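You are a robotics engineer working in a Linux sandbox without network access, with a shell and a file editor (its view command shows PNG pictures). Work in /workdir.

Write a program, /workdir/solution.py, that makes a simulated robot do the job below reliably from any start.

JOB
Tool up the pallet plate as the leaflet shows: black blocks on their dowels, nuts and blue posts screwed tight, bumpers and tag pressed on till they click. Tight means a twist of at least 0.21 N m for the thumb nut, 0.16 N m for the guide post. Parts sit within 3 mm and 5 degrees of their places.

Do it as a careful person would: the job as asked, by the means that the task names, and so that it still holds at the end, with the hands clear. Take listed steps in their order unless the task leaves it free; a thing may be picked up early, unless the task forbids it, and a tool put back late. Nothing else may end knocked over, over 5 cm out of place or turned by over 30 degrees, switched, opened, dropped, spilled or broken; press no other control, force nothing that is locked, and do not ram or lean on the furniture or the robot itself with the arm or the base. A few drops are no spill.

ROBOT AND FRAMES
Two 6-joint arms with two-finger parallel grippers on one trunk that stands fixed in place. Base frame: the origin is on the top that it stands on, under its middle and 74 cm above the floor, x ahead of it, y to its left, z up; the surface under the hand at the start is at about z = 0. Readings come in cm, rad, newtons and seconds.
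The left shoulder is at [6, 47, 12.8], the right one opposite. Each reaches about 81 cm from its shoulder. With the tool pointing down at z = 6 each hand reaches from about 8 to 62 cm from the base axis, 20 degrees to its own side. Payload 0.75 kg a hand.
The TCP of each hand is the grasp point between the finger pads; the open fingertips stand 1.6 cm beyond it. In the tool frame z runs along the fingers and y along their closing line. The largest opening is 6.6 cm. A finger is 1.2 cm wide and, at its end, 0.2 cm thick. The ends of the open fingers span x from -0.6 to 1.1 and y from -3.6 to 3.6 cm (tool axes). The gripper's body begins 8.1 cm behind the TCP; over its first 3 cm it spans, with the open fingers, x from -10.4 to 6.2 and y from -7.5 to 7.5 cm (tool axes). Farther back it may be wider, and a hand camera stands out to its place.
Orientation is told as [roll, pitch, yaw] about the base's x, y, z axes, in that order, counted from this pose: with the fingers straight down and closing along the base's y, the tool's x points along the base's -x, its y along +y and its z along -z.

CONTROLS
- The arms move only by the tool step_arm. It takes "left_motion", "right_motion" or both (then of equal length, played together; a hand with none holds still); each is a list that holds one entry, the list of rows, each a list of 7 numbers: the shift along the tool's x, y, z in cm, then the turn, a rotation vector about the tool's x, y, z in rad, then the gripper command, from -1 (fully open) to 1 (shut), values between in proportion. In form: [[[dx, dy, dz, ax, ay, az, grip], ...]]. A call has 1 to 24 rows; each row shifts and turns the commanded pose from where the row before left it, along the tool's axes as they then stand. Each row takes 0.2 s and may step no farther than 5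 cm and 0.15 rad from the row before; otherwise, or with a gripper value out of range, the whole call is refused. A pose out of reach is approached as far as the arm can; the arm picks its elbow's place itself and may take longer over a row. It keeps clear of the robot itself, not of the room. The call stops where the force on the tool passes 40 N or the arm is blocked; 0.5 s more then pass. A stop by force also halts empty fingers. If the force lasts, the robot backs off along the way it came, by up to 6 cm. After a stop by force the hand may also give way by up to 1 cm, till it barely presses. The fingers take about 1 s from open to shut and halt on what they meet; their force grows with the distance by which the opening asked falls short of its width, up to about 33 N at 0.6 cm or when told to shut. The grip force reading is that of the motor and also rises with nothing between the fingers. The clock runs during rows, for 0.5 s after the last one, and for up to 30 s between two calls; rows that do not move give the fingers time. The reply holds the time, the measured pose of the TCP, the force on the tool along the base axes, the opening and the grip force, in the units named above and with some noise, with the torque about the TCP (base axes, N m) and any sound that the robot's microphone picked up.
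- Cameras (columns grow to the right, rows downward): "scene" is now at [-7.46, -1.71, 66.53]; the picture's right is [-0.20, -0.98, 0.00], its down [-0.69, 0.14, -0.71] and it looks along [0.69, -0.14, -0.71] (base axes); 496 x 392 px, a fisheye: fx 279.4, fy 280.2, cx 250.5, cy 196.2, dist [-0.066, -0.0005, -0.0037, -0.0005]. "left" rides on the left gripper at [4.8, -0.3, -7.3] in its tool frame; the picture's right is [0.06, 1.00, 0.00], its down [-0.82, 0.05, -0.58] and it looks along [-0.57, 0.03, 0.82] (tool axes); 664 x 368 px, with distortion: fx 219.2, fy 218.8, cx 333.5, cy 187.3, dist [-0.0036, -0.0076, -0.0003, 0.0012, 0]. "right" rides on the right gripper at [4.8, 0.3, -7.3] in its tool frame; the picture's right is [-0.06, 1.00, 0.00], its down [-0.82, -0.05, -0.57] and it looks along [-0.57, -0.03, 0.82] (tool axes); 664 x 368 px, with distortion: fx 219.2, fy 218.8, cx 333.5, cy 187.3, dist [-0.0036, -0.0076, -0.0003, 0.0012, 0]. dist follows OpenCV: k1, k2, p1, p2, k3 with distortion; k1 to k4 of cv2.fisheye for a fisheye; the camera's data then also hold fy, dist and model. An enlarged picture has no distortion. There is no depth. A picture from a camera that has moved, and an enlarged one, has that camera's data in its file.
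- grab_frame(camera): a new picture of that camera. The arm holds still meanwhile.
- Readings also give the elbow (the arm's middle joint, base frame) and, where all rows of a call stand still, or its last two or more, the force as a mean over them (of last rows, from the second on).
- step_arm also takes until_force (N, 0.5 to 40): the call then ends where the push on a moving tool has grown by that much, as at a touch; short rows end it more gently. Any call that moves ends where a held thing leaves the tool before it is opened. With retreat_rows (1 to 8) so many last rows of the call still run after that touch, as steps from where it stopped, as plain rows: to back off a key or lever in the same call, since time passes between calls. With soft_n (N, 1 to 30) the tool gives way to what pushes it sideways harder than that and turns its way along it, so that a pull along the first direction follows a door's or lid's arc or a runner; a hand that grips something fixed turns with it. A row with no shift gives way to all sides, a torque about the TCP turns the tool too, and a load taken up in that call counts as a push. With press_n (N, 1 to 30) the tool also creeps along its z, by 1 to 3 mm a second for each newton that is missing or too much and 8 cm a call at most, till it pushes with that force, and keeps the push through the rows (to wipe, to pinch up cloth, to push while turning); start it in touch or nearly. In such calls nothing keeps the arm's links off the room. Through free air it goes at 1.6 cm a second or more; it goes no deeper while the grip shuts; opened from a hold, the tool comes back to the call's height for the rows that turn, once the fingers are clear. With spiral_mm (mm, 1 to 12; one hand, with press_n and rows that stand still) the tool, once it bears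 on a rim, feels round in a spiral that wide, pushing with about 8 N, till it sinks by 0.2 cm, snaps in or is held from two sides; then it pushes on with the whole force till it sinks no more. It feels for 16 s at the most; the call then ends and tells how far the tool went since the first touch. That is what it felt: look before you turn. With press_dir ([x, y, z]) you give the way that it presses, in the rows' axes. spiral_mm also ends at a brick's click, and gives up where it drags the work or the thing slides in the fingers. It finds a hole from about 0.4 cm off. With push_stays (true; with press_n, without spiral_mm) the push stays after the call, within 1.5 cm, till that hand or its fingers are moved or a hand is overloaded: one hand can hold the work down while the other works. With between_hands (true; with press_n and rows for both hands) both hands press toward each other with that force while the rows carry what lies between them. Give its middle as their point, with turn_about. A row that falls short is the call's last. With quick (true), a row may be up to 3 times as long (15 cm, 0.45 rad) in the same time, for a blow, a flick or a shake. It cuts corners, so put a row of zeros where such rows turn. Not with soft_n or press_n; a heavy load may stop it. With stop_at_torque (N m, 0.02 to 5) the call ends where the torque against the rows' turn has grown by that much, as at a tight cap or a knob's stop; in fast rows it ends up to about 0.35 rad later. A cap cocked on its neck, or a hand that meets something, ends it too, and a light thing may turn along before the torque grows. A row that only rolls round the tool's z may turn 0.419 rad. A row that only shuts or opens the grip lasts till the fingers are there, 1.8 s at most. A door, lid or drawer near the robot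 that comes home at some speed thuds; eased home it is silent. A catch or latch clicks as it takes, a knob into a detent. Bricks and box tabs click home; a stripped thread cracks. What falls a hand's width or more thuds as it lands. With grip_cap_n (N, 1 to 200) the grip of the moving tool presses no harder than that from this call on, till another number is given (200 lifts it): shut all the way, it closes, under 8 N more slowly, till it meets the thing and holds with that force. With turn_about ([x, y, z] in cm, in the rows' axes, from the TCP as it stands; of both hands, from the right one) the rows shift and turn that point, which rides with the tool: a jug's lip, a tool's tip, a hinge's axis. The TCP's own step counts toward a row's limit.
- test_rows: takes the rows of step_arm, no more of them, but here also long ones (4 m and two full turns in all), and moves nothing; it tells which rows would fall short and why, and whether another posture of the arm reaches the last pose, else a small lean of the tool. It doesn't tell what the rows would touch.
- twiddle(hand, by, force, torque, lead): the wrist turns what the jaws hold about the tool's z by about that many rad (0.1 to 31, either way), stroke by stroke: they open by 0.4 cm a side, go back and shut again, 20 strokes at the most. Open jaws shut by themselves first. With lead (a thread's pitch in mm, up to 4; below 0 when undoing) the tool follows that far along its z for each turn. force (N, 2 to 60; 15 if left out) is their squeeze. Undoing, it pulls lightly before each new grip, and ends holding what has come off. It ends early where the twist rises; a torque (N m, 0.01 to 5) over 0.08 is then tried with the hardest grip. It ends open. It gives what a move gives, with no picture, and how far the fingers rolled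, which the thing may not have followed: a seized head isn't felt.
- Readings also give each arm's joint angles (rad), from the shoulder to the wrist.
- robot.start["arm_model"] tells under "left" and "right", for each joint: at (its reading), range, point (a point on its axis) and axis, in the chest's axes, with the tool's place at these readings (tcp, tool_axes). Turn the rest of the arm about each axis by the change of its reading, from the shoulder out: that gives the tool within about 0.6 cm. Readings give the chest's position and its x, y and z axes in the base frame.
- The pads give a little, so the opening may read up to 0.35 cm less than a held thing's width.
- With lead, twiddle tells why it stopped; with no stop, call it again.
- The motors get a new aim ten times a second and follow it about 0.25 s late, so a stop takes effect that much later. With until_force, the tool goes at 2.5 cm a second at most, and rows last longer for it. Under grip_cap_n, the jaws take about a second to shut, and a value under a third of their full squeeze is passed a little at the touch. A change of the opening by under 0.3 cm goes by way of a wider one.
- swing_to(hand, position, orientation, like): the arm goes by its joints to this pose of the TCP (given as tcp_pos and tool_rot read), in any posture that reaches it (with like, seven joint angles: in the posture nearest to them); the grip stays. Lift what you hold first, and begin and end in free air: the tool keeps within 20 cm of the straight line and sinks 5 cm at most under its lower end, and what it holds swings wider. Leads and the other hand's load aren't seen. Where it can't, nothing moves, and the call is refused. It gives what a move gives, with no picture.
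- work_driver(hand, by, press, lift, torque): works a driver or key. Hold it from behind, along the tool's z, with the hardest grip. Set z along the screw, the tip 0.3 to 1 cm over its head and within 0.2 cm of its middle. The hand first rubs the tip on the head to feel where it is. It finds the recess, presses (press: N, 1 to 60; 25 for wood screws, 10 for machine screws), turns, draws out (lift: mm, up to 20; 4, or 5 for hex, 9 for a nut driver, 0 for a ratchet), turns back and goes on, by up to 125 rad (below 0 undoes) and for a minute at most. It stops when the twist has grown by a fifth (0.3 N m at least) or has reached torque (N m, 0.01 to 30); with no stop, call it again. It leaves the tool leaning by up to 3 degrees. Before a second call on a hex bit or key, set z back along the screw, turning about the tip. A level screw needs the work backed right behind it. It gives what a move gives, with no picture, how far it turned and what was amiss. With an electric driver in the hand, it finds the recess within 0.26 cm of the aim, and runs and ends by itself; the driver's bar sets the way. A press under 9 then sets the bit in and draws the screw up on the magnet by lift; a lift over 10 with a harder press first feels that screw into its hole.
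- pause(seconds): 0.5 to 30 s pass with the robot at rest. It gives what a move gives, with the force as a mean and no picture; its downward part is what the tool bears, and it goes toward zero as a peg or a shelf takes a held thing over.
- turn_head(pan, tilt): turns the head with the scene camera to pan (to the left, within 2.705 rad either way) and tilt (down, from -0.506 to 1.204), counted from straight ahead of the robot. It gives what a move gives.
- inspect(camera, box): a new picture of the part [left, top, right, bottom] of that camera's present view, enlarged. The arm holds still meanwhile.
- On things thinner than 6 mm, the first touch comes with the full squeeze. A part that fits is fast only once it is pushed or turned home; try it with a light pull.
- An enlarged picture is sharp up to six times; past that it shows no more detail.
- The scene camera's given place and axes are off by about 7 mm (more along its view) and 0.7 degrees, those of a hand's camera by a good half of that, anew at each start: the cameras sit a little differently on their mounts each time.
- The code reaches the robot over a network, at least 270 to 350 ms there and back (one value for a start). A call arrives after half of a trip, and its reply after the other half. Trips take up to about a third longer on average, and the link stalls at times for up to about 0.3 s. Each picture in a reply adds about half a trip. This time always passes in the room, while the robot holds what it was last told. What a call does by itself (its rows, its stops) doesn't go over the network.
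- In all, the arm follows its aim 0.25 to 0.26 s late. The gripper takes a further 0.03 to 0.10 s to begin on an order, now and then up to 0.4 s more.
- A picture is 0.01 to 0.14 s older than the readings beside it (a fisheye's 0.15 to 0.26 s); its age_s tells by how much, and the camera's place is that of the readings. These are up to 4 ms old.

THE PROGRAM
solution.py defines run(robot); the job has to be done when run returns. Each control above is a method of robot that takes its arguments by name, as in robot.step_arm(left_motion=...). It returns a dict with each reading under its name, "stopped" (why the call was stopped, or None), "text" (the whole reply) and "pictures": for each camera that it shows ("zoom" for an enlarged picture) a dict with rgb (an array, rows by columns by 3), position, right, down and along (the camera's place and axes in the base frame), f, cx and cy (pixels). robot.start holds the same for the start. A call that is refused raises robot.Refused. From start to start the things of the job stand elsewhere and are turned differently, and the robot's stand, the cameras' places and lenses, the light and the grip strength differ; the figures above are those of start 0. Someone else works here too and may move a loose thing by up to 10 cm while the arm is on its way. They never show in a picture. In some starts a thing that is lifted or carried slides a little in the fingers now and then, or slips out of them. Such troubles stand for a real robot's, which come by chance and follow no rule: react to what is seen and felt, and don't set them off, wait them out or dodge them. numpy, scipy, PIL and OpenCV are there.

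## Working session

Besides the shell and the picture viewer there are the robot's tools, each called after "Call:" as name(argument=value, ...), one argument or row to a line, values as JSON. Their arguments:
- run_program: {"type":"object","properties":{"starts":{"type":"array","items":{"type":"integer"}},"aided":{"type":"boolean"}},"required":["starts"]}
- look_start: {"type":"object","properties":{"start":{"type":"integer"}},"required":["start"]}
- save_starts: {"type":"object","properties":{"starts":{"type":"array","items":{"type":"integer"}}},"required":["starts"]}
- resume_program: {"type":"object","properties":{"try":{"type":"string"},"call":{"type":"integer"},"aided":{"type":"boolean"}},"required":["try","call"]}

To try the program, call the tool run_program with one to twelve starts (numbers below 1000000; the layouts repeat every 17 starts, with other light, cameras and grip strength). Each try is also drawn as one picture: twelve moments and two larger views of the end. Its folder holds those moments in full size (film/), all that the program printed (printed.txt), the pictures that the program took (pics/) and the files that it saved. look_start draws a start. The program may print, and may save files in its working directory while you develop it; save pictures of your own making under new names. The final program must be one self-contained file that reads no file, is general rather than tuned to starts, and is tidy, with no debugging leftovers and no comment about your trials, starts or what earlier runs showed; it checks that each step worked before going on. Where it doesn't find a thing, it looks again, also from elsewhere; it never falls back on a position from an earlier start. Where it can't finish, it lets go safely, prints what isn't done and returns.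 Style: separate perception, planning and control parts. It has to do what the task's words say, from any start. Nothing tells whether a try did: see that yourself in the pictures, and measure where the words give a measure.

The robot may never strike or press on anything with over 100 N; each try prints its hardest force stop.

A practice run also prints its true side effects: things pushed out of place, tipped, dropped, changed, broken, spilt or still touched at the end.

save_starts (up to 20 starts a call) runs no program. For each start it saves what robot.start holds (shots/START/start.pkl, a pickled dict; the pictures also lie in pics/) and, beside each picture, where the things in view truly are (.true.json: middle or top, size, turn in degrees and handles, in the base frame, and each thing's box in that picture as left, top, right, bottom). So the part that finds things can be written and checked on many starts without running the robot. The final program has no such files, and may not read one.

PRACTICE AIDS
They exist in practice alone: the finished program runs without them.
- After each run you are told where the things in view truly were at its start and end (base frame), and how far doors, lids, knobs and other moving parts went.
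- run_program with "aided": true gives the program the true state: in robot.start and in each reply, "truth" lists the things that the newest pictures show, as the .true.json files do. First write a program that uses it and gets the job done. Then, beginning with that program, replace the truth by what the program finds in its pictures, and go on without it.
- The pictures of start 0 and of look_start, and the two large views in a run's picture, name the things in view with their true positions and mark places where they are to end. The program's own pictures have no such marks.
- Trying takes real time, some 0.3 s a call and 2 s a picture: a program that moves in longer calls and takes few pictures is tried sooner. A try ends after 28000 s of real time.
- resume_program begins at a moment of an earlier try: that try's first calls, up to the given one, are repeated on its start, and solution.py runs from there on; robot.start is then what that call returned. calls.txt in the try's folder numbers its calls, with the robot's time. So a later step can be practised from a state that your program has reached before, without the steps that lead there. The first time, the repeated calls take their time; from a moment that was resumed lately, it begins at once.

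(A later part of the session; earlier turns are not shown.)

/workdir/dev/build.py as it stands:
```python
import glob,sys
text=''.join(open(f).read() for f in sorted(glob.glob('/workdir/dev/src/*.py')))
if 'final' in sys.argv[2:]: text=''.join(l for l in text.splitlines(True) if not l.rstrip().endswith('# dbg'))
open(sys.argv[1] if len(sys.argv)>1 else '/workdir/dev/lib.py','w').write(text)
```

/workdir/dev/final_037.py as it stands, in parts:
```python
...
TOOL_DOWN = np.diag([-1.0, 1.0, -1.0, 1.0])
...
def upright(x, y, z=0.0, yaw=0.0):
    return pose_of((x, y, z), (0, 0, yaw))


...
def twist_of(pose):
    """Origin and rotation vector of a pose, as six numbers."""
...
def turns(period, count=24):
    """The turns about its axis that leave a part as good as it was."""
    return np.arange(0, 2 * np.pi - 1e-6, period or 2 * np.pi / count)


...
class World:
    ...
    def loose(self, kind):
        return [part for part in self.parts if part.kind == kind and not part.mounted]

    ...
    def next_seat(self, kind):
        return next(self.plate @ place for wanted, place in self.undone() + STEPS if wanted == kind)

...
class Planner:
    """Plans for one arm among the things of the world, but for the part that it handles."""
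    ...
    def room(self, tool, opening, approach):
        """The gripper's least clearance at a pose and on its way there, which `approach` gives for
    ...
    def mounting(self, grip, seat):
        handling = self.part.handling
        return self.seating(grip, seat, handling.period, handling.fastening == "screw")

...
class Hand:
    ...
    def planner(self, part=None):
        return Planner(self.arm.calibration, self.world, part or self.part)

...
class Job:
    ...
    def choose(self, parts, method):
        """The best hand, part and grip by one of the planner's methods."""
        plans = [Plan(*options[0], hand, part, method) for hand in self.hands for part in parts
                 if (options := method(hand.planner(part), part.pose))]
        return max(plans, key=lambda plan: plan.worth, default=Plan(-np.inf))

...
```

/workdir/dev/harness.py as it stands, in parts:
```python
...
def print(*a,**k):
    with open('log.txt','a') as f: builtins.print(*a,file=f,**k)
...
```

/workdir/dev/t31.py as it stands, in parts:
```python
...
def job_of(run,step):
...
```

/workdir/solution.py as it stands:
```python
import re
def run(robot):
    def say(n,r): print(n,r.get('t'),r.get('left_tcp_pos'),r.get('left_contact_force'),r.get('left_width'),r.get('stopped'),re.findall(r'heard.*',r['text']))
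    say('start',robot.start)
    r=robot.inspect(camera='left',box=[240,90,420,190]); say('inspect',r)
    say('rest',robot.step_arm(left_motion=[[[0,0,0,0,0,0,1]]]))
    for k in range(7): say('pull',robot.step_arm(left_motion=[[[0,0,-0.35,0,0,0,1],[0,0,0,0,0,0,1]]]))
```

Call:
resume_program(
  try="037_start128",
  call=83,
)

```text
start 128: the program ran to its end; ended at 122 s after 9 calls; force stops 0; side effects: nest tag is still touched; picture: runs/038_start128/film.png
truly, at the start (base frame, cm): long nest bar middle [40.3, 47.6, 1.1], turned -96.0 degrees; locating pin middle [43.3, 32.4, 2.2], turned 124.0 degrees; low stop block middle [47.2, -30.6, 1.8], turned -73.0 degrees; short nest bar middle [8.1, 30.1, 1.1], turned -73.0 degrees; locating pin middle [46.0, -3.4, 2.2], turned 77.0 degrees; low stop block middle [8.7, -33.9, 1.8], turned 16.0 degrees; tall rest block middle [12.5, -19.6, 4.8], turned -18.0 degrees; thumb nut middle [49.1, 38.6, 0.8], turned 42.0 degrees; thumb nut middle [24.2, 21.3, 0.8], turned 12.0 degrees; guide post middle [37.5, -30.4, 7.7], turned -90.0 degrees; guide post middle [37.5, -37.6, 7.7], turned -90.0 degrees; corner bumper middle [22.8, -34.3, 1.0], turned 142.0 degrees; corner bumper middle [27.9, -57.9, 1.0], turned -176.0 degrees; corner bumper middle [16.2, -38.1, 1.0], turned -42.0 degrees; corner bumper middle [17.9, -30.7, 1.0], turned 50.0 degrees; data tag middle [16.1, 37.9, 0.6], turned -122.0 degrees
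truly, at the end (base frame, cm): long nest bar middle [40.3, 47.6, 1.1], turned -96.0 degrees; locating pin middle [43.3, 32.4, 2.2], turned 124.0 degrees; low stop block middle [47.2, -30.6, 1.8], turned -73.0 degrees; short nest bar middle [8.1, 30.1, 1.1], turned -73.0 degrees; locating pin middle [46.0, -3.4, 2.2], turned 77.0 degrees; low stop block middle [8.7, -33.9, 1.8], turned 16.0 degrees; tall rest block middle [12.5, -19.6, 4.8], turned -18.0 degrees; thumb nut middle [49.1, 38.6, 0.8], turned 42.0 degrees; thumb nut middle [24.2, 21.3, 0.8], turned 12.0 degrees; guide post middle [37.5, -30.4, 7.7], turned -90.0 degrees; guide post middle [37.5, -37.6, 7.7], turned -90.0 degrees; corner bumper middle [22.8, -34.3, 1.0], turned 142.0 degrees; corner bumper middle [27.9, -57.9, 1.0], turned -176.0 degrees; corner bumper middle [16.2, -38.1, 1.0], turned -42.0 degrees; corner bumper middle [17.9, -30.7, 1.0], turned 50.0 degrees; data tag middle [21.1, -4.4, 2.5], turned 103.0 degrees
start 111.8 [21.78, -4.17, 3.28] [-1.2, 0.0, 7.2] 2.84 None []
inspect None None None None None []
rest 113.3 [21.76, -4.13, 3.21] [-1.2, -1.4, 6.9] 2.84 None []
pull 114.5 [21.76, -4.13, 3.21] [0.1, 2.7, 3.8] 2.84 None []
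pull 115.7 [21.76, -4.13, 3.21] [0.8, 2.8, -0.4] 2.84 None []
pull 116.9 [21.76, -4.12, 3.21] [1.7, 3.9, -3.3] 2.84 None []
pull 118.1 [21.75, -4.09, 3.24] [1.9, 2.8, -4.5] 2.84 None ['heard: pop']
pull 119.5 [21.75, -4.12, 3.32] [3.4, -4.5, -5.4] 2.84 None []
pull 120.8 [21.71, -4.07, 3.67] [4.5, -6.4, -4.5] 2.84 None []
pull 122.0 [21.59, -3.95, 3.89] [2.2, -2.5, -4.0] 2.84 None []
```

```bash
cd /workdir && cp dev/final_037.py solution.py; cat > dev/t39.py <<'EOF'
from t31 import *
d=lambda p: None if p.grip is None else (p.hand.arm.hand,round(float(p.worth),2),twist_of(p.part.pose@p.grip@TOOL_DOWN)[3:].round(1))
for step in (1,2,3,4):
    job=job_of('030_start10',step); w=job.world; seat=w.next_seat('bumper')
    o=job.choose(w.loose('bumper'),partial(Planner.onward_grips,seat=seat))
    if o.grip is None: print(step,'none'); continue
    pl=o.hand.planner(o.part); m=pl.mounting(o.grip,seat)
    print(step,seat[:2,3],d(o),'ease',round(m[0],2),[round(float(pl.room(seat@upright(0,0,0,t)@o.grip,3,raised)),1) for t in turns(0)])
EOF
python3 dev/t39.py; grep -n "def turns" -A5 dev/src/*.py;  grep -n "test_rows" runs/037_start129/calls.txt | head -14 | tr '\n' ';'
```

```text
1 none
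2 none
3 [ 38.29 -22.21] ('right', 1.77, array([ 0. ,  0. , -0.3])) ease 0.8 [-0.8, -0.8, -0.7, 0.1, 0.1, 0.4, 0.4, 0.2, 0.0, 0.1, -0.2, -0.8, -0.8, -0.8, -1.2, -0.4, 0.1, -1.2, -3.0, -3.1, -1.7, 0.3, 0.0, -1.3]
4 [ 21.39 -22.16] ('right', 1.28, array([0. , 0. , 2.1])) ease 0.81 [0.4, 0.4, 0.4, 0.4, 0.5, 0.4, 0.4, 0.4, 0.4, 0.4, 0.4, 0.4, 0.4, 0.4, 0.4, 0.4, 0.5, 0.4, 0.4, 0.4, 0.4, 0.4, 0.4, 0.4]
dev/src/10_geometry.py:80:def turns(period, count=24):
dev/src/10_geometry.py-81-    """The turns about its axis that leave a part as good as it was."""
dev/src/10_geometry.py-82-    return np.arange(0, 2 * np.pi - 1e-6, period or 2 * np.pi / count)
dev/src/10_geometry.py-83-
dev/src/10_geometry.py-84-
dev/src/10_geometry.py-85-def cross(first, second):
58:58 78.2 s test_rows;93:93 128.7 s test_rows;118:118 171.5 s test_rows;155:155 221.5 s test_rows;182:182 267.0 s test_rows;218:218 314.8 s test_rows;227:227 328.0 s test_rows;254:254 366.3 s test_rows;280:280 402.4 s test_rows;316:316 449.4 s test_rows;352:352 497.4 s test_rows;393:393 546.7 s test_rows;434:434 598.4 s test_rows;488:488 729.8 s test_rows;
```

View /workdir/runs/037_start129/film.png

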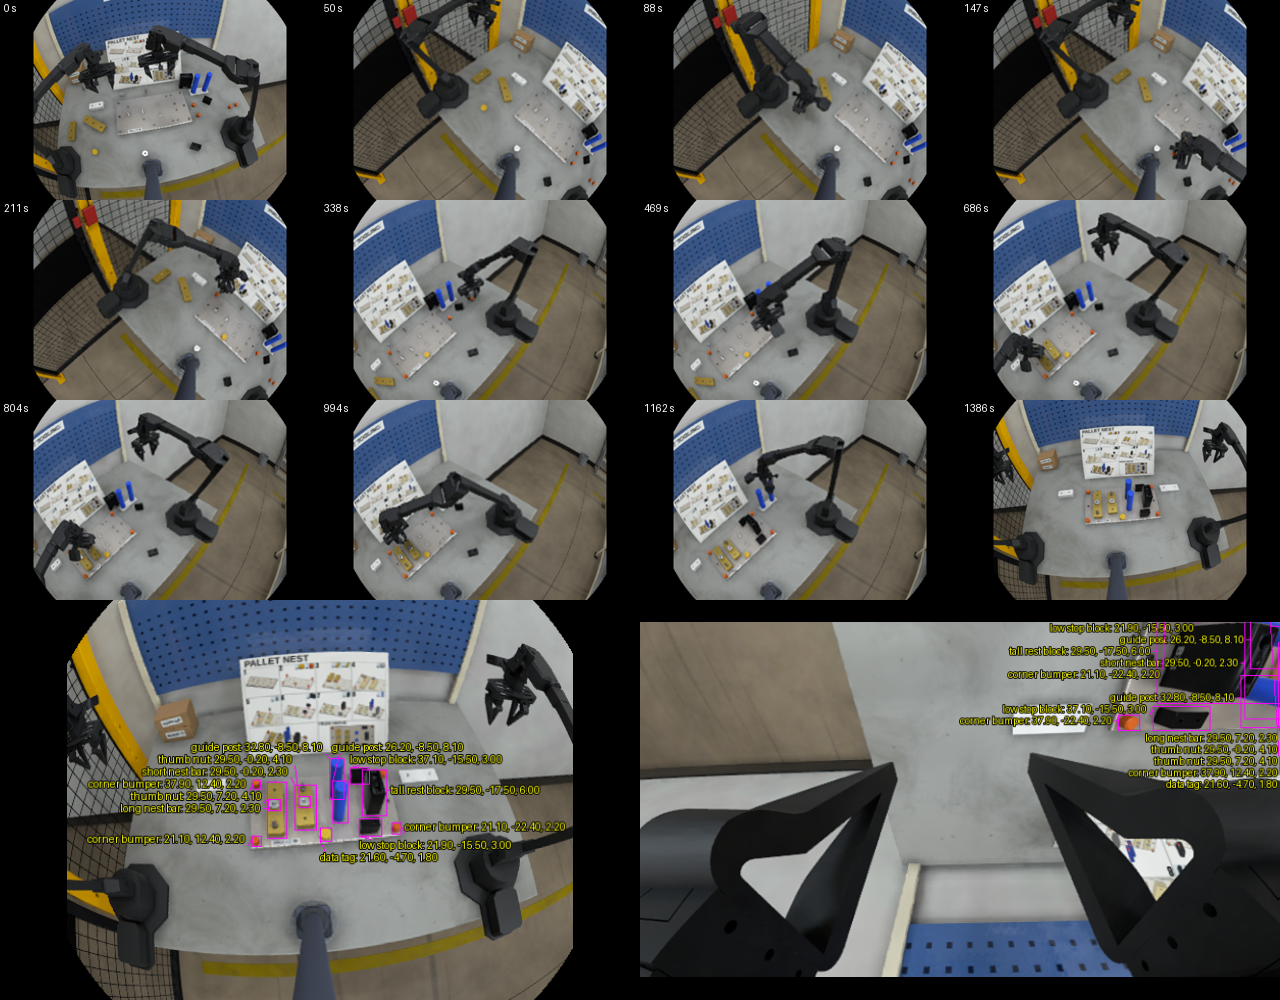

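```bash
cd /workdir && cmp solution.py dev/final_037.py && python3 dev/build.py dev/final_039.py final && diff dev/final_037.py dev/final_039.py; python3 dev/unused.py dev/final_039.py; awk 'length>120' dev/final_039.py | wc -l; wc -l dev/final_039.py
```

```text
659c659,660
<         missing has been moved there from nearby, or else is doubtful."""
---
>         missing has been moved there from nearby, or else is doubtful. One that turns up where it was
>         lost keeps the record of the grips that were of no use."""
669c670,672
<             self.parts.append(replace(new, doubtful=new.doubtful or self.shortfall(new.kind) <= 0))
---
>             former = next((old for old in self.lost[::-1] if old.kind == new.kind and new.apart(old) < 2), new)
>             self.parts.append(replace(new, doubtful=new.doubtful or self.shortfall(new.kind) <= 0,
>                                       failed_grips=list(former.failed_grips), barred_grips=list(former.barred_grips)))
1593,1594c1596,1599
<         """A pose, turned about as wanted, from which the hand's camera looks down on a place."""
<         options = []
---
>         """A pose, turned about as wanted, from which the hand's camera looks down on a place, past the parts by it."""
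>         options, mount = [], self.calibration.mount[:3, 3]
>         sights = place + list(itertools.product((-1.5, 0, 1.5), (-1.5, 0, 1.5), [1]))
>         beside = placed(part for part in self.world.parts if 1.5 < np.linalg.norm((part.place - place)[:2]) < 20)
1605c1610,1611
<                 options.append((2 * (room - self.MARGIN) - cost - 0.15 * climb, tool))
---
>                 covered = hidden(apply(tool, mount), sights, beside, 0.3).mean()
>                 options.append((2 * (room - self.MARGIN) - cost - 0.15 * climb - 6 * covered, tool))
2145,2146c2151,2152
<     def measure(self, part, radius):
<         """Finds a part close to where it is believed to be, or strikes it off."""
---
>     def measure(self, part, grip, radius):
>         """Finds a part close to where it is believed to be. Otherwise it is struck off, and the grip has failed."""
2149a2156
>             part.failed_grips.append(part.pose @ grip)
2180c2187
<         self.measure(part, 3.0)
---
>         self.measure(part, grip, 3.0)
2203c2210
<         self.measure(part, 1.5)
---
>         self.measure(part, grip, 1.5)
unused local outline focal
unused local outline pixels
unused local outline eye
2779 lines; longest 120 ; over 120: 0
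2335 print(f"The {part.kind} is tightened to {self.screw(seen):.2f} N m.")
2348 print(f"The {part.kind} {'has clicked home' if clicked_home else 'is in its place'}.")
2731 print(f"A setback: {trouble}.")
2774 print(f"Not done: {', '.join(kind for kind, _ in undone)}.")
2776 print(f"Mounted, but not seen in place at the end: {', '.join(part.kind for part in job.unseen)}.")
2778 print("The plate is tooled up, and all parts are seen in their places.")
0
2778 dev/final_039.py
```

```bash
cd /workdir && cp dev/final_039.py solution.py && python3 -c "import ast;ast.parse(open('solution.py').read())"
```

```text
(no output)
```

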